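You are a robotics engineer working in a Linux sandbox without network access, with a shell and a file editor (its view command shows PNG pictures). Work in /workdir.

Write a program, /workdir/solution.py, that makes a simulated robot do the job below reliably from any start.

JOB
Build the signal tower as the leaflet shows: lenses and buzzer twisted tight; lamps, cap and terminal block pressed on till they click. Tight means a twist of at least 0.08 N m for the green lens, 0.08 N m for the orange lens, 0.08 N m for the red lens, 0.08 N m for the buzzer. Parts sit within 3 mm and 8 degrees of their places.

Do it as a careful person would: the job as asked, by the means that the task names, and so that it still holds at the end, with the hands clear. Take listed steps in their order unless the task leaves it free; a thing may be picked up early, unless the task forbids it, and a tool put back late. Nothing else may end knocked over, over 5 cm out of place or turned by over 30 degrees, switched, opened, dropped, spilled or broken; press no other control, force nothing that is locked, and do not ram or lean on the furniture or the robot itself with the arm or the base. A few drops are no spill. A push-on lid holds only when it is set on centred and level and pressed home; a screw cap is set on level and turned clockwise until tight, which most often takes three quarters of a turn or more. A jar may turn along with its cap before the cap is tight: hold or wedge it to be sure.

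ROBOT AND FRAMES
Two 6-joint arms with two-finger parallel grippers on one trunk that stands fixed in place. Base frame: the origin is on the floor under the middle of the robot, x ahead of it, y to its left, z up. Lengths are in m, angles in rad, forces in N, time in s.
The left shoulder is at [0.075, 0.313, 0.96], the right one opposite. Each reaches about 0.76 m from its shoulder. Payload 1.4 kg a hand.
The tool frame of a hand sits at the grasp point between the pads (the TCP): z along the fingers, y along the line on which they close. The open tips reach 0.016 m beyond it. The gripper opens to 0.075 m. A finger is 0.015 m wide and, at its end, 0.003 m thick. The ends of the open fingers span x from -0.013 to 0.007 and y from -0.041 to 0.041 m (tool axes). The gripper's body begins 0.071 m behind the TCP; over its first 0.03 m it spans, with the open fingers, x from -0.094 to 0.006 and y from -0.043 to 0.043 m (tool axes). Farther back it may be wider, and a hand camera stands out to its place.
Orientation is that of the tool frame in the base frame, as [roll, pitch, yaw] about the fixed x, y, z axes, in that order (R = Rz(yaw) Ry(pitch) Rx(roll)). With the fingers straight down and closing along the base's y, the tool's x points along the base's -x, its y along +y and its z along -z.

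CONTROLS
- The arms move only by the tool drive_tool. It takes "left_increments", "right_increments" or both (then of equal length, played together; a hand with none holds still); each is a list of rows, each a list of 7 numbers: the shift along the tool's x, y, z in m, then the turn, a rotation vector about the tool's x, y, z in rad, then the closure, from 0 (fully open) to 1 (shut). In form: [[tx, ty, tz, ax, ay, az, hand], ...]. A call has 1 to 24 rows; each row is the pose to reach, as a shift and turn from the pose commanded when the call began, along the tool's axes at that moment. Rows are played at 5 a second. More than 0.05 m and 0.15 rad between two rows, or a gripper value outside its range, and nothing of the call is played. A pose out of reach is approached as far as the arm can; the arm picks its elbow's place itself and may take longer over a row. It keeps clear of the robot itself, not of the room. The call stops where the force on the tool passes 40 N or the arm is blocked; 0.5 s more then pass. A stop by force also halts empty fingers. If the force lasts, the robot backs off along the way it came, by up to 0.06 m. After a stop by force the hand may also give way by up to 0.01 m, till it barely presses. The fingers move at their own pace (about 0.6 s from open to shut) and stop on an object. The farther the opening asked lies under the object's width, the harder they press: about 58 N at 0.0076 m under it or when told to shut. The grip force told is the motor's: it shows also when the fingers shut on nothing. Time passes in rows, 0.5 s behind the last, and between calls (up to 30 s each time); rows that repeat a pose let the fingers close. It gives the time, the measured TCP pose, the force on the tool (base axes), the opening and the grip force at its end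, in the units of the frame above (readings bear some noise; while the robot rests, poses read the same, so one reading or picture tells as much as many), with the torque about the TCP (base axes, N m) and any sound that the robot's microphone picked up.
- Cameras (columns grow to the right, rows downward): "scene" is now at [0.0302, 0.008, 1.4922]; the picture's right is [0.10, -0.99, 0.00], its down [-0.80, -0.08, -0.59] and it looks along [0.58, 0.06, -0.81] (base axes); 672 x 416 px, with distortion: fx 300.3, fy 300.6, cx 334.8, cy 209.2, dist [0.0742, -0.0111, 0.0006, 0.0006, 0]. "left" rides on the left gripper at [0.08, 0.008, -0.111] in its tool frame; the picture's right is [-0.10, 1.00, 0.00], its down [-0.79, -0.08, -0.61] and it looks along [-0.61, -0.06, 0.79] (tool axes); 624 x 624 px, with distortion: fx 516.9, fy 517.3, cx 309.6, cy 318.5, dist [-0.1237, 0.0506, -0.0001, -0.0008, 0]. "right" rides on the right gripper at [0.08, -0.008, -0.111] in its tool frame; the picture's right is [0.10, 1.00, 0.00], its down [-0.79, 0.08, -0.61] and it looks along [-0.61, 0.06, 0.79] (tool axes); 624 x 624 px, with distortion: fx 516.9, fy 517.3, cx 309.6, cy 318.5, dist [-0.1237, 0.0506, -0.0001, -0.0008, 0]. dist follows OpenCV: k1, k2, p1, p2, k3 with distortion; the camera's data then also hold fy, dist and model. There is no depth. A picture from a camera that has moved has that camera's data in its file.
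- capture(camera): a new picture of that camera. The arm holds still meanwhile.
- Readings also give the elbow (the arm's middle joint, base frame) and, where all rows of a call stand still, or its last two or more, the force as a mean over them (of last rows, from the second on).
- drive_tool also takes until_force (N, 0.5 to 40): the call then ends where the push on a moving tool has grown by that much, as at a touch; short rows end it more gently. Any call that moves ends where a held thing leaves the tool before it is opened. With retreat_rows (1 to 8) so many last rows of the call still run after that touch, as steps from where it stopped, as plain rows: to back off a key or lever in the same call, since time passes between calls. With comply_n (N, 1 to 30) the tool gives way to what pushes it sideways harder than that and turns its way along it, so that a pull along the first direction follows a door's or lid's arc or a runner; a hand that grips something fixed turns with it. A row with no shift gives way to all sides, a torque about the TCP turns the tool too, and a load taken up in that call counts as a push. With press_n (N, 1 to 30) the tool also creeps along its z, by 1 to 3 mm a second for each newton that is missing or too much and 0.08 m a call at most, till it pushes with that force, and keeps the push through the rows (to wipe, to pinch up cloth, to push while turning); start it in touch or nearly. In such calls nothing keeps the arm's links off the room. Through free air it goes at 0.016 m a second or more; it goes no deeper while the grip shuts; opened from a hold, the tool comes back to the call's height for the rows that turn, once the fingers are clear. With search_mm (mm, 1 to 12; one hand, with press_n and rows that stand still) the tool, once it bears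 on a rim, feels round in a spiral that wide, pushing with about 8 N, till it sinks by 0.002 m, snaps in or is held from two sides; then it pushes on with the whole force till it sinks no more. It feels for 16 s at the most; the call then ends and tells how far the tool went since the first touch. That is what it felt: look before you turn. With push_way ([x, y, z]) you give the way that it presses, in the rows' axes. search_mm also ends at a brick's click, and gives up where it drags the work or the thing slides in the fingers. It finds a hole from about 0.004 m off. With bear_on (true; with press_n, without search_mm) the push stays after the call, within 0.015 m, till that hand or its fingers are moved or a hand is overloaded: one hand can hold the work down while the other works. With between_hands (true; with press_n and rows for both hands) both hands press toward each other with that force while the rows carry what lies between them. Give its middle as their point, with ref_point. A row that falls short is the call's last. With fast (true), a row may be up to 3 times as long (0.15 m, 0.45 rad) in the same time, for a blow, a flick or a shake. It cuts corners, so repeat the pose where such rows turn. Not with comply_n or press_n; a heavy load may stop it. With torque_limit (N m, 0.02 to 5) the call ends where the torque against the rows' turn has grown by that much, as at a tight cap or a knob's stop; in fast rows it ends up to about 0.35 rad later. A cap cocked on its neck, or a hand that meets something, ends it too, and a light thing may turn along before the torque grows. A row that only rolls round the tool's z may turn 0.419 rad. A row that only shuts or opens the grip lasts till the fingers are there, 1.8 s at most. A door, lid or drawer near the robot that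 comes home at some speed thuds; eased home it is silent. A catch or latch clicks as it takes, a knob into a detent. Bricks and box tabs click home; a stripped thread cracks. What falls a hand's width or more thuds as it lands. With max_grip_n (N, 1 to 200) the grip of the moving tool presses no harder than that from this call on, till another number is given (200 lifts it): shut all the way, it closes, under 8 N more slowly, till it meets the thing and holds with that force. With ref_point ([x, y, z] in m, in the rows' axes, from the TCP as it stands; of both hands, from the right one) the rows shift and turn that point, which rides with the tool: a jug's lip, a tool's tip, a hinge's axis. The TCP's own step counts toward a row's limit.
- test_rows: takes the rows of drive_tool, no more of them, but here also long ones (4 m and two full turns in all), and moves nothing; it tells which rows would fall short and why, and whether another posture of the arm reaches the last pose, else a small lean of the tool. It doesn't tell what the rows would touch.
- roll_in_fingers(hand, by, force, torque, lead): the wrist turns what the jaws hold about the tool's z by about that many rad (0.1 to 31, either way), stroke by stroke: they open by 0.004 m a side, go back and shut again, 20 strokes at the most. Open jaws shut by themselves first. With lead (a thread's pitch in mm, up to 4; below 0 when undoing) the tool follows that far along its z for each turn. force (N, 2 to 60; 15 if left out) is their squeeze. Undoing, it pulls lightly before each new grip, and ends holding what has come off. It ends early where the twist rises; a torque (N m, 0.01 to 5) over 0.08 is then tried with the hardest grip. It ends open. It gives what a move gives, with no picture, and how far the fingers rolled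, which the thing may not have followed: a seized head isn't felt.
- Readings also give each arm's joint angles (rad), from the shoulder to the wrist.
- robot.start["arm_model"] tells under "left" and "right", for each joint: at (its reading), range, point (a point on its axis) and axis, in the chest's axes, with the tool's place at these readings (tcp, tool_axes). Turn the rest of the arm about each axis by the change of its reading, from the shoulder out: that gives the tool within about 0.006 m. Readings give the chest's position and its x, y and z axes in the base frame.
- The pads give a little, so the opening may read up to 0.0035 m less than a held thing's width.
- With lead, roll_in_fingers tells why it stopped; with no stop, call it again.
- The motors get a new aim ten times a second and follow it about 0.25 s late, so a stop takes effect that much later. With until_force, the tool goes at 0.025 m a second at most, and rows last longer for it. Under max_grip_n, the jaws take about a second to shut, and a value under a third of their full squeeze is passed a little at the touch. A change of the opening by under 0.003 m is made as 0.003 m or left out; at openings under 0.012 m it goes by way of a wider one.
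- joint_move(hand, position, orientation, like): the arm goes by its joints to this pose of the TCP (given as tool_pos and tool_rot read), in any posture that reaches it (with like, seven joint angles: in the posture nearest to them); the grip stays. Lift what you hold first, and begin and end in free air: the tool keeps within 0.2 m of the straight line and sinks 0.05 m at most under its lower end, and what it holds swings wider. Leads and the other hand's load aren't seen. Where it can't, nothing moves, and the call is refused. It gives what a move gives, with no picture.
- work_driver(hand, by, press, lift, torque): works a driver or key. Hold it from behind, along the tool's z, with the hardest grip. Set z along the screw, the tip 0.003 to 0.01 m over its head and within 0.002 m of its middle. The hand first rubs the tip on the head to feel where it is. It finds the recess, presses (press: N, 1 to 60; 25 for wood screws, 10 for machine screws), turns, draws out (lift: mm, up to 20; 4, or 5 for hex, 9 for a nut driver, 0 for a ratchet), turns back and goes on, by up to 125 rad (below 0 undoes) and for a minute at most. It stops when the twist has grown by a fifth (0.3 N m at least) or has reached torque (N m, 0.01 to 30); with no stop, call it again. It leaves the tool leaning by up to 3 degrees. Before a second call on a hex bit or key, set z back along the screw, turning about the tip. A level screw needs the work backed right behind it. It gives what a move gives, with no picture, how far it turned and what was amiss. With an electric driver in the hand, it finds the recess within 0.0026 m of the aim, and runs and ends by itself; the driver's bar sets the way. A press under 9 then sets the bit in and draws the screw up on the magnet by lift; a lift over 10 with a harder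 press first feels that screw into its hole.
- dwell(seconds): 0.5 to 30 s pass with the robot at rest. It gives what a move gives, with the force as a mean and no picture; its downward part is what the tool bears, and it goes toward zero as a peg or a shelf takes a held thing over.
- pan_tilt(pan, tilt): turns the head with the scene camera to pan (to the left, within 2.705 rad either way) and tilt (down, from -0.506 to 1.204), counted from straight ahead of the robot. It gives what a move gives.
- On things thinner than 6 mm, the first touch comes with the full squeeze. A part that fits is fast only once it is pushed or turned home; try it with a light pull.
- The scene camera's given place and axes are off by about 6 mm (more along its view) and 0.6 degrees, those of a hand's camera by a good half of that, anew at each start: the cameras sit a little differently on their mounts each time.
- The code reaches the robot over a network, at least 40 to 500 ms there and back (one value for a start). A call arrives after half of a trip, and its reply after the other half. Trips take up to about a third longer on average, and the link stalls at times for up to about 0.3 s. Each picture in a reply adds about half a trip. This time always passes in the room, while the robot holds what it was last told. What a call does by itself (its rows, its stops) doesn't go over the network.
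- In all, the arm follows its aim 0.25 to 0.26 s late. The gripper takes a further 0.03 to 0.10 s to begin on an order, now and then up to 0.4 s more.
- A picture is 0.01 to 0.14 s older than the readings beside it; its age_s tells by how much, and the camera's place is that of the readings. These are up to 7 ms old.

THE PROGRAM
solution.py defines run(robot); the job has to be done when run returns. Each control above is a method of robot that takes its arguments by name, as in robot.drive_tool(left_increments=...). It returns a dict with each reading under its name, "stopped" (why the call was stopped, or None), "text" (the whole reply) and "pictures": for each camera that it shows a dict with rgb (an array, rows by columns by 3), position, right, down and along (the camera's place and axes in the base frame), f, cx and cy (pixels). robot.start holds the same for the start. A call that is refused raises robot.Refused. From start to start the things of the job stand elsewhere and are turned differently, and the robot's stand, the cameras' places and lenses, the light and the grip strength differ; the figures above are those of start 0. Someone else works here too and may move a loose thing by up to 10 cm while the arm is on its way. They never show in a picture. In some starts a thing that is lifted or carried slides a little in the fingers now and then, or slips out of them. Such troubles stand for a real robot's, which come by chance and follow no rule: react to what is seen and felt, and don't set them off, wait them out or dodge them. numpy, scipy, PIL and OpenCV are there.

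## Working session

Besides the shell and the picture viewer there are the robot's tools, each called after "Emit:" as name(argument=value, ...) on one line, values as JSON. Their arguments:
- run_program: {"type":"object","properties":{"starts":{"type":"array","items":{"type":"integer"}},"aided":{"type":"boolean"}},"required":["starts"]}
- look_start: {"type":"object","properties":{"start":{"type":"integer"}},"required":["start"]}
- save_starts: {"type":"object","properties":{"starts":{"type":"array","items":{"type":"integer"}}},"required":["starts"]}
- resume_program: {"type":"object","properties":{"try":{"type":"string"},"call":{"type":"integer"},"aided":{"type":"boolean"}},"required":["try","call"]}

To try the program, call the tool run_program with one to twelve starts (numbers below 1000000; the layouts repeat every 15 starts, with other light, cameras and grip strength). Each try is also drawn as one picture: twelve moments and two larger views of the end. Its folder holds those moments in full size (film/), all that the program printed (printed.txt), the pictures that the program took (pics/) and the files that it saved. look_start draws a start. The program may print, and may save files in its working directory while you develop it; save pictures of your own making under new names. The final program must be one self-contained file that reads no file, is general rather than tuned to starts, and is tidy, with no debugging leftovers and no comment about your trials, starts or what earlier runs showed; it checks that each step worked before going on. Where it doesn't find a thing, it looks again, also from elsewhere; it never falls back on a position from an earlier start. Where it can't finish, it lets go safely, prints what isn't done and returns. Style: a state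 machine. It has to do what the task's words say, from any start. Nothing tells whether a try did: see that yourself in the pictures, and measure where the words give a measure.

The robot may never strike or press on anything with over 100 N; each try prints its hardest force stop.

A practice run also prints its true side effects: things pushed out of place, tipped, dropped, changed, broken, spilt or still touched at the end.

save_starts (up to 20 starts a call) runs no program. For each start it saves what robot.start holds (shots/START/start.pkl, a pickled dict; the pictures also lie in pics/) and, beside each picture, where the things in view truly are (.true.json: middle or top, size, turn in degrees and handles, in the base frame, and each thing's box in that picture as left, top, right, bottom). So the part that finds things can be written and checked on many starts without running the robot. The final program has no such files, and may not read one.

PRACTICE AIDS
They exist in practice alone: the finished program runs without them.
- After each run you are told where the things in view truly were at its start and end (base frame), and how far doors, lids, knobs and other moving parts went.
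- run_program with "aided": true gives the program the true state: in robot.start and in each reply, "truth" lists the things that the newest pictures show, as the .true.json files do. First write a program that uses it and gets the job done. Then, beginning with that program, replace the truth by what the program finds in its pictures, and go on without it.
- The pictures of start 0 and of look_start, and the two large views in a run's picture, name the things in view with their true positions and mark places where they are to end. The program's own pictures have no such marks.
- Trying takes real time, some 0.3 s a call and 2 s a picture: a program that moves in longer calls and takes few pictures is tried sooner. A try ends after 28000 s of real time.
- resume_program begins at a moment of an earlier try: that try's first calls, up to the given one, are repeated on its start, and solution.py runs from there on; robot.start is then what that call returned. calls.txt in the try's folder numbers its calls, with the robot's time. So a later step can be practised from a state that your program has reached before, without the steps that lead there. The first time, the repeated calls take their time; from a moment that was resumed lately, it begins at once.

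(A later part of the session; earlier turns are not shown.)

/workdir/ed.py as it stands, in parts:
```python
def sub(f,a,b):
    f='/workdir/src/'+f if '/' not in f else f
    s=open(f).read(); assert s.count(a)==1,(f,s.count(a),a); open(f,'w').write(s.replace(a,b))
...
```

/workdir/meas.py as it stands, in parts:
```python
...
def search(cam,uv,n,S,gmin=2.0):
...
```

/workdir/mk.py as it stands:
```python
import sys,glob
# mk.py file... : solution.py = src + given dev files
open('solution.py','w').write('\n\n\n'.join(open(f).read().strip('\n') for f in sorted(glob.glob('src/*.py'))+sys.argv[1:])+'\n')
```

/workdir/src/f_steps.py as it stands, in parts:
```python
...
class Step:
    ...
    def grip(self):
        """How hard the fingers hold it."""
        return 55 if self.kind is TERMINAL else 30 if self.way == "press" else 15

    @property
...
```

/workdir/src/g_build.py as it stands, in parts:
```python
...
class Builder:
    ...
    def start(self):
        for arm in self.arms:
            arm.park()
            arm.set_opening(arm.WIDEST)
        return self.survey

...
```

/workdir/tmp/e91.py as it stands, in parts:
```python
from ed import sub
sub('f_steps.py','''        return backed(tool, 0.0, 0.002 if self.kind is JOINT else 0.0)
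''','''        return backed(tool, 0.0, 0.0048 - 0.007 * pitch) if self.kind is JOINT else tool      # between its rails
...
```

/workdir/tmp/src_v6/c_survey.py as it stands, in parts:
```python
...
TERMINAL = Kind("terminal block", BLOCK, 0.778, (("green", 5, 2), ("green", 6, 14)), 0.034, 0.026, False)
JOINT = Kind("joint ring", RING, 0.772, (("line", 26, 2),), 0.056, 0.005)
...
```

View /workdir/tmp/a.png

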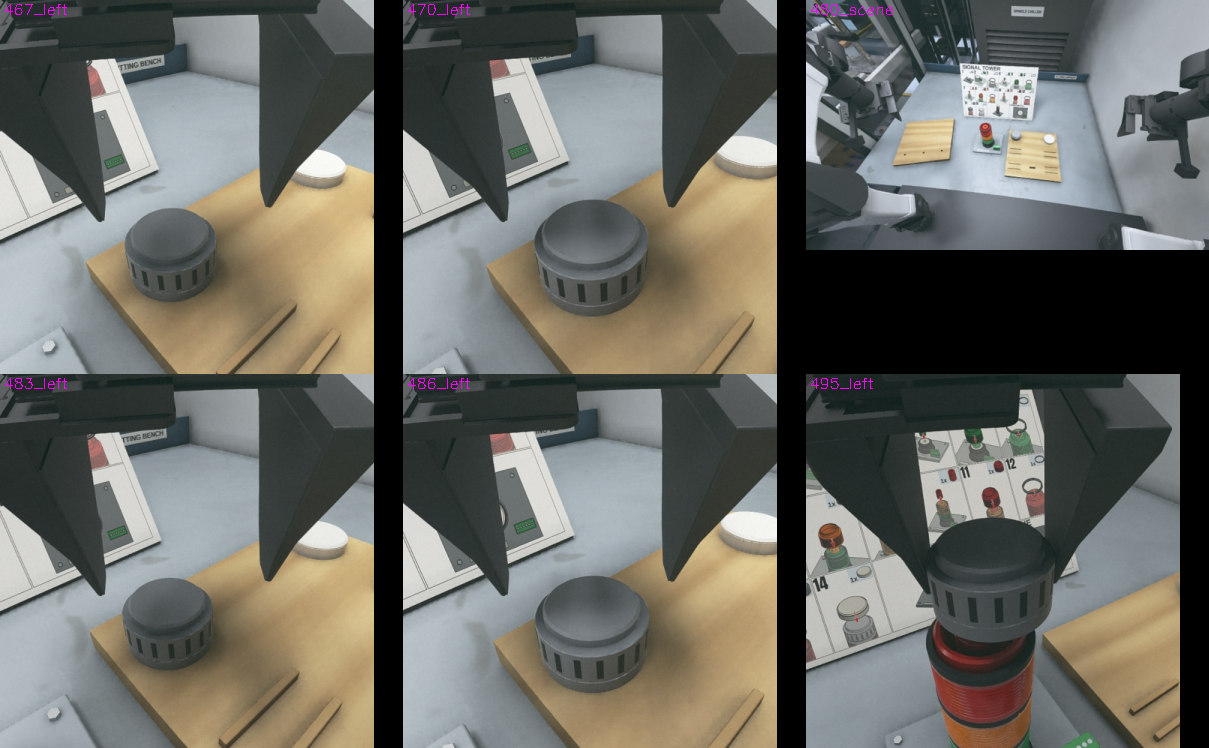

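Emit:
run_program(starts=[96,97,98,99,100,101,102,103,104,105,106,107])

```text
start 96: the program ran to its end; ended at 1194 s after 545 calls; force stops 0; side effects: none; picture: runs/033_start96/film.png
truly, at the start (base frame, m): tower foot middle [0.521, 0.022, 0.765], turned 3.0 degrees; joint ring middle [0.415, -0.26, 0.769], turned -76.0 degrees; joint ring middle [0.459, -0.431, 0.769], turned -76.0 degrees; joint ring middle [0.493, -0.24, 0.769], turned -76.0 degrees; joint ring middle [0.537, -0.411, 0.769], turned -76.0 degrees; green lamp middle [0.453, 0.415, 0.774], turned -102.0 degrees; green lens middle [0.576, 0.207, 0.781], turned -102.0 degrees; orange lamp middle [0.415, 0.243, 0.774], turned -102.0 degrees; orange lens middle [0.512, 0.311, 0.781], turned -102.0 degrees; red lamp middle [0.434, 0.329, 0.774], turned -102.0 degrees; red lens middle [0.614, 0.379, 0.781], turned -102.0 degrees; buzzer middle [0.575, -0.219, 0.776], turned -76.0 degrees; tower cap middle [0.619, -0.39, 0.767], turned -76.0 degrees; terminal block middle [0.437, -0.345, 0.765], turned -76.0 degrees; tower parts board middle [0.512, 0.311, 0.75], turned -102.0 degrees; tower fittings board middle [0.515, -0.325, 0.753], turned -76.0 degrees
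truly, at the end (base frame, m): tower foot middle [0.521, 0.022, 0.765], turned 3.0 degrees; joint ring middle [0.521, 0.022, 0.82], turned -56.0 degrees; joint ring middle [0.521, 0.022, 0.894], turned 0.0 degrees; joint ring middle [0.521, 0.023, 0.782], turned -56.0 degrees; joint ring middle [0.521, 0.022, 0.857], turned 0.0 degrees; green lens middle [0.521, 0.022, 0.807], turned 56.0 degrees; orange lens middle [0.521, 0.022, 0.844], turned 46.0 degrees; red lamp middle [0.52, 0.022, 0.879], turned -137.0 degrees; red lens middle [0.521, 0.022, 0.881], turned 38.0 degrees; buzzer middle [0.521, 0.022, 0.913], turned 131.0 degrees; tower cap middle [0.521, 0.022, 0.93], turned -31.0 degrees; terminal block middle [0.575, -0.009, 0.768], turned 4.0 degrees; tower fittings board middle [0.515, -0.325, 0.753], turned -76.0 degrees; tower parts board middle [0.512, 0.311, 0.75], turned -102.0 degrees
The tower is built.

start 97: the program ran to its end; ended at 1208 s after 531 calls; force stops 0; side effects: none; picture: runs/033_start97/film.png
truly, at the start (base frame, m): tower foot middle [0.522, 0.024, 0.765], turned -128.0 degrees; joint ring middle [0.451, -0.171, 0.769], turned -94.0 degrees; joint ring middle [0.439, -0.347, 0.769], turned -94.0 degrees; joint ring middle [0.531, -0.177, 0.769], turned -94.0 degrees; joint ring middle [0.518, -0.352, 0.769], turned -94.0 degrees; green lamp middle [0.426, 0.4, 0.774], turned -71.0 degrees; green lens middle [0.639, 0.287, 0.781], turned -71.0 degrees; orange lamp middle [0.483, 0.233, 0.774], turned -71.0 degrees; orange lens middle [0.53, 0.343, 0.781], turned -71.0 degrees; red lamp middle [0.455, 0.317, 0.774], turned -71.0 degrees; red lens middle [0.582, 0.453, 0.781], turned -71.0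 degrees; buzzer middle [0.616, -0.183, 0.776], turned -94.0 degrees; tower cap middle [0.604, -0.358, 0.767], turned -94.0 degrees; terminal block middle [0.445, -0.259, 0.765], turned -94.0 degrees; tower parts board middle [0.53, 0.343, 0.75], turned -71.0 degrees; tower fittings board middle [0.525, -0.265, 0.753], turned -94.0 degrees
truly, at the end (base frame, m): tower foot middle [0.584, -0.015, 0.765], turned -125.0 degrees; joint ring middle [0.583, -0.015, 0.82], turned -61.0 degrees; joint ring middle [0.584, -0.015, 0.894], turned -60.0 degrees; joint ring middle [0.584, -0.014, 0.782], turned -62.0 degrees; joint ring middle [0.584, -0.015, 0.857], turned -60.0 degrees; green lens middle [0.584, -0.015, 0.807], turned 74.0 degrees; orange lens middle [0.584, -0.015, 0.844], turned 71.0 degrees; red lamp middle [0.584, -0.015, 0.879], turned -105.0 degrees; red lens middle [0.584, -0.015, 0.881], turned 61.0 degrees; buzzer middle [0.584, -0.015, 0.913], turned 103.0 degrees; tower cap middle [0.584, -0.015, 0.93], turned -59.0 degrees; terminal block middle [0.526, -0.038, 0.768], turned -125.0 degrees; tower fittings board middle [0.525, -0.265, 0.753], turned -94.0 degrees; tower parts board middle [0.53, 0.343, 0.75], turned -71.0 degrees
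terminal block: the tower isn't where it was
The tower is built.

start 98: the program ran to its end; ended at 1184 s after 514 calls; force stops 0; side effects: none; picture: runs/033_start98/film.png
truly, at the start (base frame, m): tower foot middle [0.471, 0.026, 0.765], turned -178.0 degrees; joint ring middle [0.313, -0.171, 0.769], turned -87.0 degrees; joint ring middle [0.324, -0.347, 0.769], turned -87.0 degrees; joint ring middle [0.393, -0.166, 0.769], turned -87.0 degrees; joint ring middle [0.403, -0.342, 0.769], turned -87.0 degrees; green lamp middle [0.326, 0.44, 0.774], turned -72.0 degrees; green lens middle [0.537, 0.324, 0.781], turned -72.0 degrees; orange lamp middle [0.38, 0.273, 0.774], turned -72.0 degrees; orange lens middle [0.429, 0.381, 0.781], turned -72.0 degrees; red lamp middle [0.353, 0.356, 0.774], turned -72.0 degrees; red lens middle [0.482, 0.491, 0.781], turned -72.0 degrees; buzzer middle [0.477, -0.161, 0.776], turned -87.0 degrees; tower cap middle [0.488, -0.337, 0.767], turned -87.0 degrees; terminal block middle [0.318, -0.259, 0.765], turned -87.0 degrees; tower parts board middle [0.429, 0.381, 0.75], turned -72.0 degrees; tower fittings board middle [0.398, -0.254, 0.753], turned -87.0 degrees
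truly, at the end (base frame, m): tower foot middle [0.47, 0.026, 0.765], turned 180.0 degrees; joint ring middle [0.47, 0.026, 0.82], turned -109.0 degrees; joint ring middle [0.47, 0.026, 0.894], turned -53.0 degrees; joint ring middle [0.47, 0.026, 0.782], turned -54.0 degrees; joint ring middle [0.47, 0.026, 0.857], turned -63.0 degrees; green lens middle [0.47, 0.026, 0.807], turned 68.0 degrees; orange lens middle [0.47, 0.026, 0.844], turned 63.0 degrees; red lamp middle [0.47, 0.026, 0.879], turned -116.0 degrees; red lens middle [0.47, 0.026, 0.881], turned 45.0 degrees; buzzer middle [0.47, 0.026, 0.913], turned 115.0 degrees; tower cap middle [0.47, 0.026, 0.93], turned -42.0 degrees; terminal block middle [0.418, 0.061, 0.768], turned 0.0 degrees; tower fittings board middle [0.398, -0.254, 0.753], turned -87.0 degrees; tower parts board middle [0.429, 0.381, 0.75], turned -72.0 degrees
The tower is built.

start 99: the program ran to its end; ended at 1212 s after 548 calls; force stops 0; side effects: none; picture: runs/033_start99/film.png
truly, at the start (base frame, m): tower foot middle [0.517, -0.036, 0.765], turned -157.0 degrees; joint ring middle [0.366, -0.216, 0.769], turned -104.0 degrees; joint ring middle [0.323, -0.387, 0.769], turned -104.0 degrees; joint ring middle [0.444, -0.236, 0.769], turned -104.0 degrees; joint ring middle [0.4, -0.406, 0.769], turned -104.0 degrees; green lamp middle [0.378, 0.309, 0.774], turned -82.0 degrees; green lens middle [0.566, 0.158, 0.781], turned -82.0 degrees; orange lamp middle [0.402, 0.135, 0.774], turned -82.0 degrees; orange lens middle [0.469, 0.233, 0.781], turned -82.0 degrees; red lamp middle [0.39, 0.222, 0.774], turned -82.0 degrees; red lens middle [0.541, 0.332, 0.781], turned -82.0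 degrees; buzzer middle [0.526, -0.257, 0.776], turned -104.0 degrees; tower cap middle [0.483, -0.427, 0.767], turned -104.0 degrees; terminal block middle [0.345, -0.301, 0.765], turned -104.0 degrees; tower fittings board middle [0.422, -0.321, 0.753], turned -104.0 degrees; tower parts board middle [0.469, 0.233, 0.75], turned -82.0 degrees
truly, at the end (base frame, m): tower foot middle [0.516, -0.035, 0.765], turned -159.0 degrees; joint ring middle [0.516, -0.035, 0.82], turned -116.0 degrees; joint ring middle [0.515, -0.035, 0.894], turned -59.0 degrees; joint ring middle [0.516, -0.035, 0.782], turned -62.0 degrees; joint ring middle [0.516, -0.035, 0.857], turned -59.0 degrees; green lens middle [0.516, -0.035, 0.807], turned 75.0 degrees; orange lens middle [0.516, -0.035, 0.844], turned 70.0 degrees; red lamp middle [0.516, -0.034, 0.879], turned -104.0 degrees; red lens middle [0.516, -0.035, 0.881], turned 58.0 degrees; buzzer middle [0.516, -0.035, 0.913], turned 100.0 degrees; tower cap middle [0.516, -0.035, 0.93], turned -58.0 degrees; terminal block middle [0.455, -0.021, 0.768], turned 21.0 degrees; tower fittings board middle [0.422, -0.321, 0.753], turned -104.0 degrees; tower parts board middle [0.469, 0.233, 0.75], turned -82.0 degrees
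The tower is built.

start 100: the program ran to its end; ended at 1357 s after 509 calls; force stops 0; side effects: none; picture: runs/033_start100/film.png
truly, at the start (base frame, m): tower foot middle [0.438, 0.162, 0.765], turned -89.0 degrees; joint ring middle [0.32, 0.011, 0.769], turned -89.0 degrees; joint ring middle [0.323, -0.165, 0.769], turned -89.0 degrees; joint ring middle [0.4, 0.012, 0.769], turned -89.0 degrees; joint ring middle [0.403, -0.164, 0.769], turned -89.0 degrees; green lamp middle [0.321, 0.561, 0.774], turned -77.0 degrees; green lens middle [0.522, 0.427, 0.781], turned -77.0 degrees; orange lamp middle [0.361, 0.39, 0.774], turned -77.0 degrees; orange lens middle [0.419, 0.494, 0.781], turned -77.0 degrees; red lamp middle [0.341, 0.476, 0.774], turned -77.0 degrees; red lens middle [0.482, 0.599, 0.781], turned -77.0 degrees; buzzer middle [0.485, 0.013, 0.776], turned -89.0 degrees; tower cap middle [0.487, -0.163, 0.767], turned -89.0 degrees; terminal block middle [0.321, -0.077, 0.765], turned -89.0 degrees; tower fittings board middle [0.401, -0.076, 0.753], turned -89.0 degrees; tower parts board middle [0.419, 0.494, 0.75], turned -77.0 degrees
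truly, at the end (base frame, m): tower foot middle [0.438, 0.162, 0.765], turned -90.0 degrees; joint ring middle [0.438, 0.162, 0.894], turned -20.0 degrees; joint ring middle [0.438, 0.163, 0.857], turned -54.0 degrees; green lens middle [0.438, 0.162, 0.807], turned 66.0 degrees; orange lens middle [0.438, 0.162, 0.844], turned 54.0 degrees; red lens middle [0.438, 0.162, 0.881], turned 48.0 degrees; buzzer middle [0.438, 0.162, 0.913], turned 105.0 degrees; tower cap middle [0.438, 0.162, 0.93], turned -61.0 degrees; terminal block middle [0.404, 0.11, 0.768], turned -89.0 degrees; tower parts board middle [0.419, 0.494, 0.75], turned -77.0 degrees; tower fittings board middle [0.401, -0.076, 0.753], turned -89.0 degrees
The tower is built.

start 101: the program ran to its end; ended at 1221 s after 550 calls; force stops 0; side effects: none; picture: runs/033_start101/film.png
truly, at the start (base frame, m): tower foot middle [0.57, 0.077, 0.765], turned -40.0 degrees; joint ring middle [0.375, -0.14, 0.769], turned -85.0 degrees; joint ring middle [0.391, -0.315, 0.769], turned -85.0 degrees; joint ring middle [0.455, -0.133, 0.769], turned -85.0 degrees; joint ring middle [0.471, -0.308, 0.769], turned -85.0 degrees; green lamp middle [0.457, 0.472, 0.774], turned -86.0 degrees; green lens middle [0.634, 0.309, 0.781], turned -86.0 degrees; orange lamp middle [0.47, 0.297, 0.774], turned -86.0 degrees; orange lens middle [0.543, 0.39, 0.781], turned -86.0 degrees; red lamp middle [0.463, 0.385, 0.774], turned -86.0 degrees; red lens middle [0.621, 0.484, 0.781], turned -86.0 degrees; buzzer middle [0.539, -0.125, 0.776], turned -85.0 degrees; tower cap middle [0.555, -0.3, 0.767], turned -85.0 degrees; terminal block middle [0.383, -0.228, 0.765], turned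 -85.0 degrees; tower fittings board middle [0.463, -0.22, 0.753], turned -85.0 degrees; tower parts board middle [0.543, 0.39, 0.75], turned -86.0 degrees
truly, at the end (base frame, m): tower foot middle [0.57, 0.077, 0.765], turned -41.0 degrees; joint ring middle [0.569, 0.078, 0.82], turned -41.0 degrees; joint ring middle [0.57, 0.077, 0.894], turned -98.0 degrees; joint ring middle [0.569, 0.077, 0.782], turned -60.0 degrees; joint ring middle [0.57, 0.077, 0.857], turned -54.0 degrees; green lens middle [0.57, 0.077, 0.807], turned 72.0 degrees; orange lens middle [0.57, 0.077, 0.844], turned 60.0 degrees; red lamp middle [0.57, 0.077, 0.879], turned -121.0 degrees; red lens middle [0.57, 0.077, 0.881], turned 52.0 degrees; buzzer middle [0.57, 0.077, 0.913], turned 112.0 degrees; tower cap middle [0.57, 0.077, 0.93], turned -48.0 degrees; terminal block middle [0.587, 0.018, 0.768], turned -40.0 degrees; tower fittings board middle [0.463, -0.22, 0.753], turned -85.0 degrees; tower parts board middle [0.543, 0.39, 0.75], turned -86.0 degrees
The tower is built.

start 102: the program ran to its end; ended at 1193 s after 553 calls; force stops 0; side effects: none; picture: runs/033_start102/film.png
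truly, at the start (base frame, m): tower foot middle [0.477, 0.096, 0.765], turned -41.0 degrees; joint ring middle [0.485, -0.115, 0.769], turned -109.0 degrees; joint ring middle [0.427, -0.281, 0.769], turned -109.0 degrees; joint ring middle [0.561, -0.141, 0.769], turned -109.0 degrees; joint ring middle [0.503, -0.307, 0.769], turned -109.0 degrees; green lamp middle [0.468, 0.518, 0.774], turned -95.0 degrees; green lens middle [0.618, 0.329, 0.781], turned -95.0 degrees; orange lamp middle [0.453, 0.342, 0.774], turned -95.0 degrees; orange lens middle [0.54, 0.423, 0.781], turned -95.0 degrees; red lamp middle [0.461, 0.43, 0.774], turned -95.0 degrees; red lens middle [0.632, 0.504, 0.781], turned -95.0 degrees; buzzer middle [0.641, -0.169, 0.776], turned -109.0 degrees; tower cap middle [0.584, -0.335, 0.767], turned -109.0 degrees; terminal block middle [0.456, -0.198, 0.765], turned -109.0 degrees; tower fittings board middle [0.532, -0.224, 0.753], turned -109.0 degrees; tower parts board middle [0.54, 0.423, 0.75], turned -95.0 degrees
truly, at the end (base frame, m): tower foot middle [0.477, 0.096, 0.765], turned -42.0 degrees; joint ring middle [0.476, 0.096, 0.857], turned -47.0 degrees; joint ring middle [0.477, 0.095, 0.82], turned -103.0 degrees; joint ring middle [0.477, 0.095, 0.894], turned -48.0 degrees; green lens middle [0.477, 0.096, 0.807], turned 56.0 degrees; orange lens middle [0.477, 0.096, 0.844], turned 45.0 degrees; red lamp middle [0.477, 0.096, 0.879], turned -138.0 degrees; red lens middle [0.477, 0.096, 0.881], turned 39.0 degrees; buzzer middle [0.477, 0.096, 0.913], turned 104.0 degrees; tower cap middle [0.477, 0.096, 0.93], turned -62.0 degrees; terminal block middle [0.493, 0.036, 0.768], turned -41.0 degrees; tower fittings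 board middle [0.532, -0.224, 0.753], turned -109.0 degrees; tower parts board middle [0.54, 0.423, 0.75], turned -95.0 degrees
buzzer: the right arm stopped: stopped in row 8 (right hand): the held thing left the tool; the commanded pose is now the measured one
The tower is built.

start 103: the program ran to its end; ended at 1374 s after 574 calls; force stops 0; side effects: none; picture: runs/033_start103/film.png
truly, at the start (base frame, m): tower foot middle [0.57, 0.03, 0.765], turned 36.0 degrees; joint ring middle [0.464, -0.145, 0.769], turned -113.0 degrees; joint ring middle [0.394, -0.306, 0.769], turned -113.0 degrees; joint ring middle [0.538, -0.177, 0.769], turned -113.0 degrees; joint ring middle [0.468, -0.338, 0.769], turned -113.0 degrees; green lamp middle [0.421, 0.371, 0.774], turned -79.0 degrees; green lens middle [0.617, 0.231, 0.781], turned -79.0 degrees; orange lamp middle [0.455, 0.199, 0.774], turned -79.0 degrees; orange lens middle [0.517, 0.3, 0.781], turned -79.0 degrees; red lamp middle [0.438, 0.285, 0.774], turned -79.0 degrees; red lens middle [0.583, 0.403, 0.781], turned -79.0 degrees; buzzer middle [0.615, -0.21, 0.776], turned -113.0 degrees; tower cap middle [0.545, -0.372, 0.767], turned -113.0 degrees; terminal block middle [0.429, -0.225, 0.765], turned -113.0 degrees; tower parts board middle [0.517, 0.3, 0.75], turned -79.0 degrees; tower fittings board middle [0.502, -0.257, 0.753], turned -113.0 degrees
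truly, at the end (base frame, m): tower foot middle [0.569, 0.032, 0.765], turned 33.0 degrees; joint ring middle [0.568, 0.032, 0.782], turned -116.0 degrees; joint ring middle [0.568, 0.032, 0.857], turned -58.0 degrees; joint ring middle [0.569, 0.032, 0.82], turned -113.0 degrees; green lens middle [0.569, 0.032, 0.807], turned 73.0 degrees; orange lens middle [0.569, 0.032, 0.844], turned 73.0 degrees; red lamp middle [0.569, 0.032, 0.879], turned -107.0 degrees; red lens middle [0.569, 0.032, 0.881], turned 61.0 degrees; buzzer middle [0.569, 0.032, 0.913], turned 90.0 degrees; tower cap middle [0.569, 0.032, 0.93], turned -72.0 degrees; terminal block middle [0.631, 0.031, 0.768], turned -147.0 degrees; tower fittings board middle [0.502, -0.257, 0.753], turned -113.0 degrees; tower parts board middle [0.517, 0.3, 0.75], turned -79.0 degrees
The tower is built.

start 104: the program ran to its end; ended at 1277 s after 564 calls; force stops 0; side effects: none; picture: runs/033_start104/film.png
truly, at the start (base frame, m): tower foot middle [0.488, 0.16, 0.765], turned 161.0 degrees; joint ring middle [0.334, -0.022, 0.769], turned -89.0 degrees; joint ring middle [0.337, -0.197, 0.769], turned -89.0 degrees; joint ring middle [0.414, -0.02, 0.769], turned -89.0 degrees; joint ring middle [0.417, -0.196, 0.769], turned -89.0 degrees; green lamp middle [0.365, 0.51, 0.774], turned -84.0 degrees; green lens middle [0.548, 0.353, 0.781], turned -84.0 degrees; orange lamp middle [0.384, 0.335, 0.774], turned -84.0 degrees; orange lens middle [0.454, 0.431, 0.781], turned -84.0 degrees; red lamp middle [0.374, 0.422, 0.774], turned -84.0 degrees; red lens middle [0.529, 0.528, 0.781], turned -84.0 degrees; buzzer middle [0.499, -0.018, 0.776], turned -89.0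 degrees; tower cap middle [0.502, -0.194, 0.767], turned -89.0 degrees; terminal block middle [0.335, -0.109, 0.765], turned -89.0 degrees; tower fittings board middle [0.415, -0.108, 0.753], turned -89.0 degrees; tower parts board middle [0.454, 0.431, 0.75], turned -84.0 degrees
truly, at the end (base frame, m): tower foot middle [0.488, 0.16, 0.765], turned 160.0 degrees; joint ring middle [0.488, 0.16, 0.82], turned -35.0 degrees; joint ring middle [0.488, 0.16, 0.894], turned -18.0 degrees; joint ring middle [0.488, 0.16, 0.782], turned -98.0 degrees; joint ring middle [0.488, 0.16, 0.857], turned -40.0 degrees; green lens middle [0.488, 0.16, 0.807], turned 71.0 degrees; orange lens middle [0.488, 0.16, 0.844], turned 59.0 degrees; red lens middle [0.488, 0.16, 0.881], turned 51.0 degrees; buzzer middle [0.488, 0.16, 0.913], turned 109.0 degrees; tower cap middle [0.488, 0.16, 0.93], turned -53.0 degrees; terminal block middle [0.45, 0.209, 0.768], turned -19.0 degrees; tower parts board middle [0.454, 0.431, 0.75], turned -84.0 degrees; tower fittings board middle [0.415, -0.108, 0.753], turned -89.0 degrees
The tower is built.

start 105: the program ran to its end; ended at 1163 s after 524 calls; force stops 0; side effects: none; picture: runs/033_start105/film.png
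truly, at the start (base frame, m): tower foot middle [0.528, 0.088, 0.765], turned 159.0 degrees; joint ring middle [0.44, -0.107, 0.769], turned -76.0 degrees; joint ring middle [0.483, -0.278, 0.769], turned -76.0 degrees; joint ring middle [0.517, -0.088, 0.769], turned -76.0 degrees; joint ring middle [0.561, -0.258, 0.769], turned -76.0 degrees; green lamp middle [0.474, 0.488, 0.774], turned -84.0 degrees; green lens middle [0.656, 0.33, 0.781], turned -84.0 degrees; orange lamp middle [0.492, 0.313, 0.774], turned -84.0 degrees; orange lens middle [0.563, 0.409, 0.781], turned -84.0 degrees; red lamp middle [0.483, 0.4, 0.774], turned -84.0 degrees; red lens middle [0.638, 0.505, 0.781], turned -84.0 degrees; buzzer middle [0.6, -0.067, 0.776], turned -76.0 degrees; tower cap middle [0.643, -0.238, 0.767], turned -76.0 degrees; terminal block middle [0.461, -0.192, 0.765], turned -76.0 degrees; tower fittings board middle [0.539, -0.173, 0.753], turned -76.0 degrees; tower parts board middle [0.563, 0.409, 0.75], turned -84.0 degrees
truly, at the end (base frame, m): tower foot middle [0.526, 0.088, 0.765], turned 157.0 degrees; joint ring middle [0.526, 0.088, 0.82], turned -61.0 degrees; joint ring middle [0.526, 0.087, 0.894], turned -52.0 degrees; joint ring middle [0.526, 0.088, 0.782], turned -62.0 degrees; joint ring middle [0.526, 0.087, 0.857], turned -52.0 degrees; green lens middle [0.526, 0.088, 0.807], turned 67.0 degrees; orange lens middle [0.526, 0.088, 0.844], turned 57.0 degrees; red lamp middle [0.526, 0.088, 0.879], turned -124.0 degrees; red lens middle [0.526, 0.088, 0.881], turned 51.0 degrees; buzzer middle [0.526, 0.088, 0.913], turned 118.0 degrees; tower cap middle [0.526, 0.088, 0.93], turned -43.0 degrees; terminal block middle [0.492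, 0.139, 0.768], turned -23.0 degrees; tower parts board middle [0.563, 0.409, 0.75], turned -84.0 degrees; tower fittings board middle [0.539, -0.173, 0.753], turned -76.0 degrees
The tower is built.

start 106: the program ran to its end; ended at 1402 s after 593 calls; force stops 0; side effects: none; picture: runs/033_start106/film.png
truly, at the start (base frame, m): tower foot middle [0.527, 0.091, 0.765], turned -75.0 degrees; joint ring middle [0.362, -0.209, 0.769], turned -63.0 degrees; joint ring middle [0.441, -0.367, 0.769], turned -63.0 degrees; joint ring middle [0.433, -0.174, 0.769], turned -63.0 degrees; joint ring middle [0.512, -0.331, 0.769], turned -63.0 degrees; green lamp middle [0.384, 0.463, 0.774], turned -91.0 degrees; green lens middle [0.546, 0.285, 0.781], turned -91.0 degrees; orange lamp middle [0.381, 0.287, 0.774], turned -91.0 degrees; orange lens middle [0.462, 0.374, 0.781], turned -91.0 degrees; red lamp middle [0.382, 0.375, 0.774], turned -91.0 degrees; red lens middle [0.549, 0.461, 0.781], turned -91.0 degrees; buzzer middle [0.509, -0.135, 0.776], turned -63.0 degrees; tower cap middle [0.588, -0.293, 0.767], turned -63.0 degrees; terminal block middle [0.401, -0.288, 0.765], turned -63.0 degrees; tower parts board middle [0.462, 0.374, 0.75], turned -91.0 degrees; tower fittings board middle [0.473, -0.252, 0.753], turned -63.0 degrees
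truly, at the end (base frame, m): tower foot middle [0.527, 0.091, 0.765], turned -76.0 degrees; joint ring middle [0.527, 0.091, 0.82], turned -24.0 degrees; joint ring middle [0.527, 0.091, 0.894], turned 7.0 degrees; joint ring middle [0.527, 0.091, 0.857], turned 9.0 degrees; green lens middle [0.527, 0.091, 0.807], turned 66.0 degrees; orange lens middle [0.527, 0.091, 0.844], turned 61.0 degrees; red lens middle [0.527, 0.091, 0.881], turned 46.0 degrees; buzzer middle [0.527, 0.091, 0.913], turned 137.0 degrees; tower cap middle [0.527, 0.091, 0.93], turned -24.0 degrees; terminal block middle [0.507, 0.032, 0.768], turned -76.0 degrees; tower fittings board middle [0.473, -0.252, 0.753], turned -63.0 degrees; tower parts board middle [0.462, 0.374, 0.75], turned -91.0 degrees
orange lens: the left arm stopped: stopped in row 13 (left hand): the held thing left the tool; the commanded pose is now the measured one
The tower is built.

start 107: the program ran to its end; ended at 1231 s after 550 calls; force stops 0; side effects: none; picture: runs/033_start107/film.png
truly, at the start (base frame, m): tower foot middle [0.506, 0.043, 0.765], turned -104.0 degrees; joint ring middle [0.382, -0.191, 0.769], turned -74.0 degrees; joint ring middle [0.429, -0.36, 0.769], turned -74.0 degrees; joint ring middle [0.46, -0.169, 0.769], turned -74.0 degrees; joint ring middle [0.506, -0.339, 0.769], turned -74.0 degrees; green lamp middle [0.382, 0.385, 0.774], turned -91.0 degrees; green lens middle [0.545, 0.206, 0.781], turned -91.0 degrees; orange lamp middle [0.38, 0.209, 0.774], turned -91.0 degrees; orange lens middle [0.461, 0.295, 0.781], turned -91.0 degrees; red lamp middle [0.381, 0.297, 0.774], turned -91.0 degrees; red lens middle [0.547, 0.382, 0.781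], turned -91.0 degrees; buzzer middle [0.541, -0.146, 0.776], turned -74.0 degrees; tower cap middle [0.588, -0.316, 0.767], turned -74.0 degrees; terminal block middle [0.406, -0.275, 0.765], turned -74.0 degrees; tower fittings board middle [0.483, -0.254, 0.753], turned -74.0 degrees; tower parts board middle [0.461, 0.295, 0.75], turned -91.0 degrees
truly, at the end (base frame, m): tower foot middle [0.506, 0.043, 0.765], turned -105.0 degrees; joint ring middle [0.506, 0.043, 0.82], turned -53.0 degrees; joint ring middle [0.505, 0.043, 0.894], turned -53.0 degrees; joint ring middle [0.505, 0.043, 0.782], turned -54.0 degrees; joint ring middle [0.505, 0.043, 0.857], turned -53.0 degrees; green lens middle [0.506, 0.043, 0.807], turned 94.0 degrees; orange lens middle [0.506, 0.043, 0.844], turned 61.0 degrees; red lamp middle [0.505, 0.043, 0.879], turned -119.0 degrees; red lens middle [0.506, 0.043, 0.881], turned 50.0 degrees; buzzer middle [0.506, 0.043, 0.913], turned 126.0 degrees; tower cap middle [0.506, 0.043, 0.93], turned -34.0 degrees; terminal block middle [0.459, 0.002, 0.768], turned -105.0 degrees; tower fittings board middle [0.483, -0.254, 0.753], turned -74.0 degrees; tower parts board middle [0.461, 0.295, 0.75], turned -91.0 degrees
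The tower is built.
```

```bash
cd /workdir && awk '/## choose 3/,/## choose 4/' runs/033_start107/dev.txt | grep -v "stops so far\|settle" | cut -c1-150
```

```text
## choose 3 green lens call 122 foot [507.6 38.3]
  plan left 0.35 -0.218 -0.529 part [549.8 191.5 803.0] 0
## approach 3 green lens call 122 foot [507.6 38.3]
  fit 44 see_part [-44.6 26.5 -12.4|7.5 -13.4 0.1] sup 0.04 sc 0.05 n 442 1.3s
  fit 45 see_part [-63.0 34.7 0.1|0.5 0.5 -0.0] sup 0.94 sc 0.55 n 395 0.9s
  REJECT left dz 0.121 tilt 0.747
  fit 46 see_part [0.1 -0.3 -1.1|0.4 0.6 0.0] sup 0.87 sc 0.41 n 435 0.6s
  plan left 0.35 -0.671 -0.529 part [487.2 225.8 802.7] -0.00342
## take 3 green lens call 128 foot [507.6 38.3]
  fit 47 see_part [0.0 -0.6 0.0|0.4 0.4 0.0] sup 0.86 sc 0.48 n 501 0.6s
   hold w 54.7 tip-part (heading frame) [-4.3 -1.7 -36.2] pitch 0.35 take-yaw -38
    take [-22.9 187.5 -4.6|0.0 0.7 -8.1] F [0.9, -0.3, -1.2] Tz 0 w 0.0547 15.9
## bring 3 green lens call 139 foot [507.6 38.3]
  fit 48 see_held [-1.1 -1.4 0.4|0.1 0.3 -0.0] sup 0.85 sc 0.54 n 508 0.4s
  fit 49 see_held [-1.1 -1.4 0.4|0.1 0.3 -0.0] sup 0.84 sc 0.54 n 515 0.7s
  fit 50 see_tower [-0.5 0.6 0.7|-0.2 -0.2 0.0] sup 0.66 sc 0.45 n 632 1.6s
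## line_up 3 green lens call 143 foot [507.1 39.0]
  fit 51 see_held [-0.1 0.1 0.1|0.0 0.1 0.0] sup 0.80 sc 0.56 n 515 0.3s
  fit 52 see_held [-0.1 0.1 0.1|0.0 0.1 0.0] sup 0.80 sc 0.56 n 515 0.6s
  fit 53 see_tower [0.2 -0.2 0.7|-0.6 -0.7 0.0] sup 0.74 sc 0.49 n 497 0.6s
    line_up [-0.2 0.3 9.2|0.2 0.2 -0.1] F [-0.1, -0.7, 0.1] Tz 0.02 w 0.0547 16.7
## seat 3 green lens call 146 foot [507.1 39.1]
    seat [0.2 -0.4 1.1|-0.3 -0.2 -0.1] F [0.6, -0.3, 4.5] Tz 0.04 w 0.0547 15.7
## twist 3 green lens call 148 foot [507.1 39.1]
    stroke [-0.8 -1.7 -1.6|-0.1 0.1 -22.8] F [8.4, -3.2, 1.5] Tz -0.09 w 0.0547 11.3
    stroke [0.5 -1.1 -0.3|-0.3 -0.1 -22.4] F [-1.9, 1.0, 2.5] Tz 0.06 w 0.0547 11.3
    stroke [-0.8 0.3 -1.0|-0.3 0.0 -22.3] F [-0.4, -0.4, 2.7] Tz 0 w 0.0547 11.7
    stroke [-1.1 0.5 -2.0|-0.1 0.4 -21.6] F [-3.5, 1.8, 1.8] Tz 0.19 w 0.0547 5.8
    stroke [-1.4 0.8 -1.5|-0.0 0.4 -7.1] F [-0.1, -2.5, -0.5] Tz 0.42 w 0.0554 11.7
    stroke [-1.6 1.0 -2.5|0.0 0.4 -7.1] F [-1.1, 0.5, -0.2] Tz 0.44 w 0.0554 11.6
## release 3 green lens call 178 foot [507.1 39.1]
## check 3 green lens call 181 foot [507.1 39.1]
  fit 54 check [1.2 -0.5 -0.2|0.3 0.8 0.0] sup 0.89 sc 0.62 n 447 0.7s
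## choose 4 joint ring call 182 foot [507.1 39.1]
```

```bash
cd /workdir && python3 - <<'E'
import glob,re
for f in sorted(glob.glob('runs/033_*/dev.txt'),key=lambda s:int(re.search(r'start(\d+)',s)[1])):
    out=[];cur=None
    for l in open(f):
        if l.startswith('## twist'): cur=[];out.append(cur)
        elif 'stroke' in l and cur is not None: cur.append(float(re.search(r'Tz (\S+)',l)[1]))
    print(f[14:17],' | '.join(' '.join('%d'%round(v*100) for v in c) for c in out))
E
```

```text
96/ 7 6 6 30 36 32 | 6 9 5 13 32 50 | 11 8 5 17 20 21 | 2 8 2 15 37 42
97/ 9 3 3 42 26 29 | 4 3 7 17 34 33 | 3 5 8 17 29 22 | 4 7 7 13 43 39
98/ 3 3 7 30 39 57 | 7 3 6 9 34 44 | 8 6 1 34 45 50 | 2 3 6 19 41 60
99/ 6 3 5 18 18 24 16 13 25 32 | 1 7 5 15 33 41 | 5 5 3 15 48 36 | 6 6 3 32 19 20
100 7 4 6 14 30 33 | 3 6 3 16 30 32 | 5 6 1 15 23 22 | 4 3 3 16 43 49
101 3 7 8 17 39 33 | 8 1 4 32 28 27 | 8 4 4 15 35 42 | 8 9 3 20 39 42
102 7 3 5 18 38 40 | 5 7 7 14 24 19 | 4 8 6 15 19 26 | 3 4 9 34 39 37
103 5 7 2 20 43 54 | 6 6 5 26 36 41 | 12 5 2 17 27 29 | 4 4 4 18 40 52
104 4 4 2 19 14 21 19 | 6 5 3 18 27 37 | 5 5 6 17 17 17 15 15 18 23 27 | 3 7 8 21 36 41
105 2 3 2 16 28 26 | 1 9 7 41 34 40 | 6 3 4 17 40 43 | 6 2 7 19 31 56
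106 4 6 1 18 22 22 | 3 7 7 35 43 33 | 5 10 5 18 17 19 17 19 16 24 28 | 10 8 12 20 17 22 27
107 -9 6 0 19 42 44 | 4 8 1 18 20 15 19 13 21 24 | 0 5 0 19 32 45 | 6 6 6 21 25 21
```

```bash
cd /workdir && for s in 102 106; do grep -v "stops so far: [0-9]*'\]$" runs/033_start$s/dev.txt | grep -B7 -A14 "!!.*left the tool" | cut -c1-150; echo; done; grep -h "hold w" runs/033_*/dev.txt | awk '{gsub(/[\[\]]/,""); z=$9; k=($3<20?"blockN":$3<28?"lamp":$3<40?"block":(z<-30?"lens":z<-20?"buzzer":"ring/cap")); n[k]++; x[k]+=$7; xx[k]+=$7*$7; w[k]+=$3; if(!(k in lo)||$3<lo[k])lo[k]=$3} END{for(k in n) print k,n[k],x[k]/n[k],sqrt(xx[k]/n[k]-(x[k]/n[k])^2),w[k]/n[k],lo[k]}'
```

```text
  plan right 0.65 0.214 0.751 part [646.3 -172.4 790.6] -0.00158
## take 11 buzzer call 447 foot [482.6 93.9]
  fit 142 see_part [-0.3 -0.3 -0.3|-0.4 -0.0 0.0] sup 0.89 sc 0.59 n 420 0.5s
  settle 2 [0.4 0.2 0.1|0.1 -0.2 -0.1] trim [-1.1 -0.3 -3.4]
   hold w 55 tip-part (heading frame) [-1.5 -0.0 -25.4] pitch 0.65 take-yaw 12.3
    take [160.7 -267.1 -121.3|-0.5 0.9 -30.8] F [0.1, -1.0, -0.9] Tz 0.01 w 0.055 13.5
## bring 11 buzzer call 455 foot [482.6 93.9]
  !! 456 drive_tool ['stopped in row 8 (right hand): the held thing left the tool; the commanded pose is now the'] tool [636.5 -174.7 798.2] w 0.04
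  XX bring 11 buzzer Setback('the right arm stopped: stopped in row 8 (right hand): the held thing left the tool; the commanded pose is now the measur
## recover 11 buzzer call 456 foot [482.6 93.9]
## survey 11 buzzer call 459 foot [482.6 93.9]
  scene pic 81
## choose 11 buzzer call 461 foot [489.9 90.6]
  plan right 0.7 0.207 0.738 part [655.0 -175.0 792.0] 0
## approach 11 buzzer call 461 foot [489.9 90.6]
  fit 143 see_part [-11.0 5.6 -0.3|-0.3 -0.2 -0.0] sup 0.86 sc 0.52 n 348 0.7s
  plan right 0.7 0.207 0.738 part [644.2 -169.4 791.8] -0.000673
## take 11 buzzer call 464 foot [489.9 90.6]
  fit 144 see_part [-0.3 0.2 -0.3|-0.3 -0.1 -0.0] sup 0.80 sc 0.52 n 416 0.3s
  settle 2 [-0.4 0.2 -0.0|0.1 -0.3 0.0] trim [-0.8 -0.2 -3.1]
   hold w 55.3 tip-part (heading frame) [-2.6 0.7 -26.2] pitch 0.7 take-yaw 11.9
    take [151.3 -260.6 -118.8|-0.4 0.7 -30.4] F [7.9, 2.3, -1.7] Tz 0 w 0.0553 14.2

  plan left 0.35 0.196 -0.419 part [464.7 376.1 803.5] 0.000279
## take 6 orange lens call 236 foot [528.0 91.4]
  fit 81 see_part [-0.8 -0.1 -0.6|0.7 0.4 -0.0] sup 0.92 sc 0.40 n 501 0.6s
  settle 2 [0.0 -0.1 -0.1|0.0 -0.2 -0.1] trim [-0.5 -0.3 -2.2]
   hold w 54.7 tip-part (heading frame) [-2.4 -0.1 -34.5] pitch 0.35 take-yaw 11.2
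    take [-67.1 283.7 -41.0|0.0 0.6 35.1] F [0.5, -0.6, -1.7] Tz 0 w 0.0547 14.2
## bring 6 orange lens call 244 foot [528.0 91.4]
  !! 245 drive_tool ['heard: thud', 'stopped in row 13 (left hand): the held thing left the tool; the commanded pose is now the'] tool [458.3 374.4 80
  XX bring 6 orange lens Setback('the left arm stopped: stopped in row 13 (left hand): the held thing left the tool; the commanded pose is now the mea
## recover 6 orange lens call 245 foot [528.0 91.4]
## survey 6 orange lens call 248 foot [528.0 91.4]
  scene pic 50
## choose 6 orange lens call 250 foot [531.2 97.8]
  plan left 0.35 0.122 -0.405 part [441.7 347.1 803.0] 0
## approach 6 orange lens call 250 foot [531.2 97.8]
  fit 82 see_part [4.6 -5.5 0.9|0.7 0.3 -0.0] sup 0.95 sc 0.45 n 385 1.1s
  plan left 0.35 0.122 -0.405 part [446.0 341.5 803.7] 0.000378
## take 6 orange lens call 252 foot [531.2 97.8]
  fit 83 see_part [-0.3 -0.4 -0.8|0.6 0.3 -0.0] sup 0.91 sc 0.40 n 501 0.6s
  settle 2 [-0.4 0.1 0.2|-0.0 -0.0 -0.2] trim [-0.5 -0.2 -1.9]
   hold w 55.2 tip-part (heading frame) [-3.4 0.2 -34.1] pitch 0.35 take-yaw 7
    take [-88.4 242.8 -41.0|0.0 0.3 30.1] F [0.4, 0.3, -1.2] Tz 0.02 w 0.0552 14.1

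ring/cap 60 -2.69167 1.32543 54.9567 54.2
block 7 -2.87143 0.433307 33.0286 33
lens 37 -2.2 0.881951 55.2162 54.6
blockN 5 -1.86 0.338231 12.96 12.9
lamp 36 -2.25278 0.700589 25.0833 24.6
buzzer 13 -2.33077 0.610655 55.0385 54.6
```

```bash
cd /workdir && cat > tmp/e92.py <<'E'
from ed import sub
sub('f_steps.py','''        return 55 if self.kind is TERMINAL else 30 if self.way == "press" else 15
''','''        return 55 if self.kind is TERMINAL else 15 if self.kind is JOINT else 30
''')
E
PYTHONPATH=. python3 tmp/e92.py && python3 mk.py devrun.py
```

```text
(no output)
```

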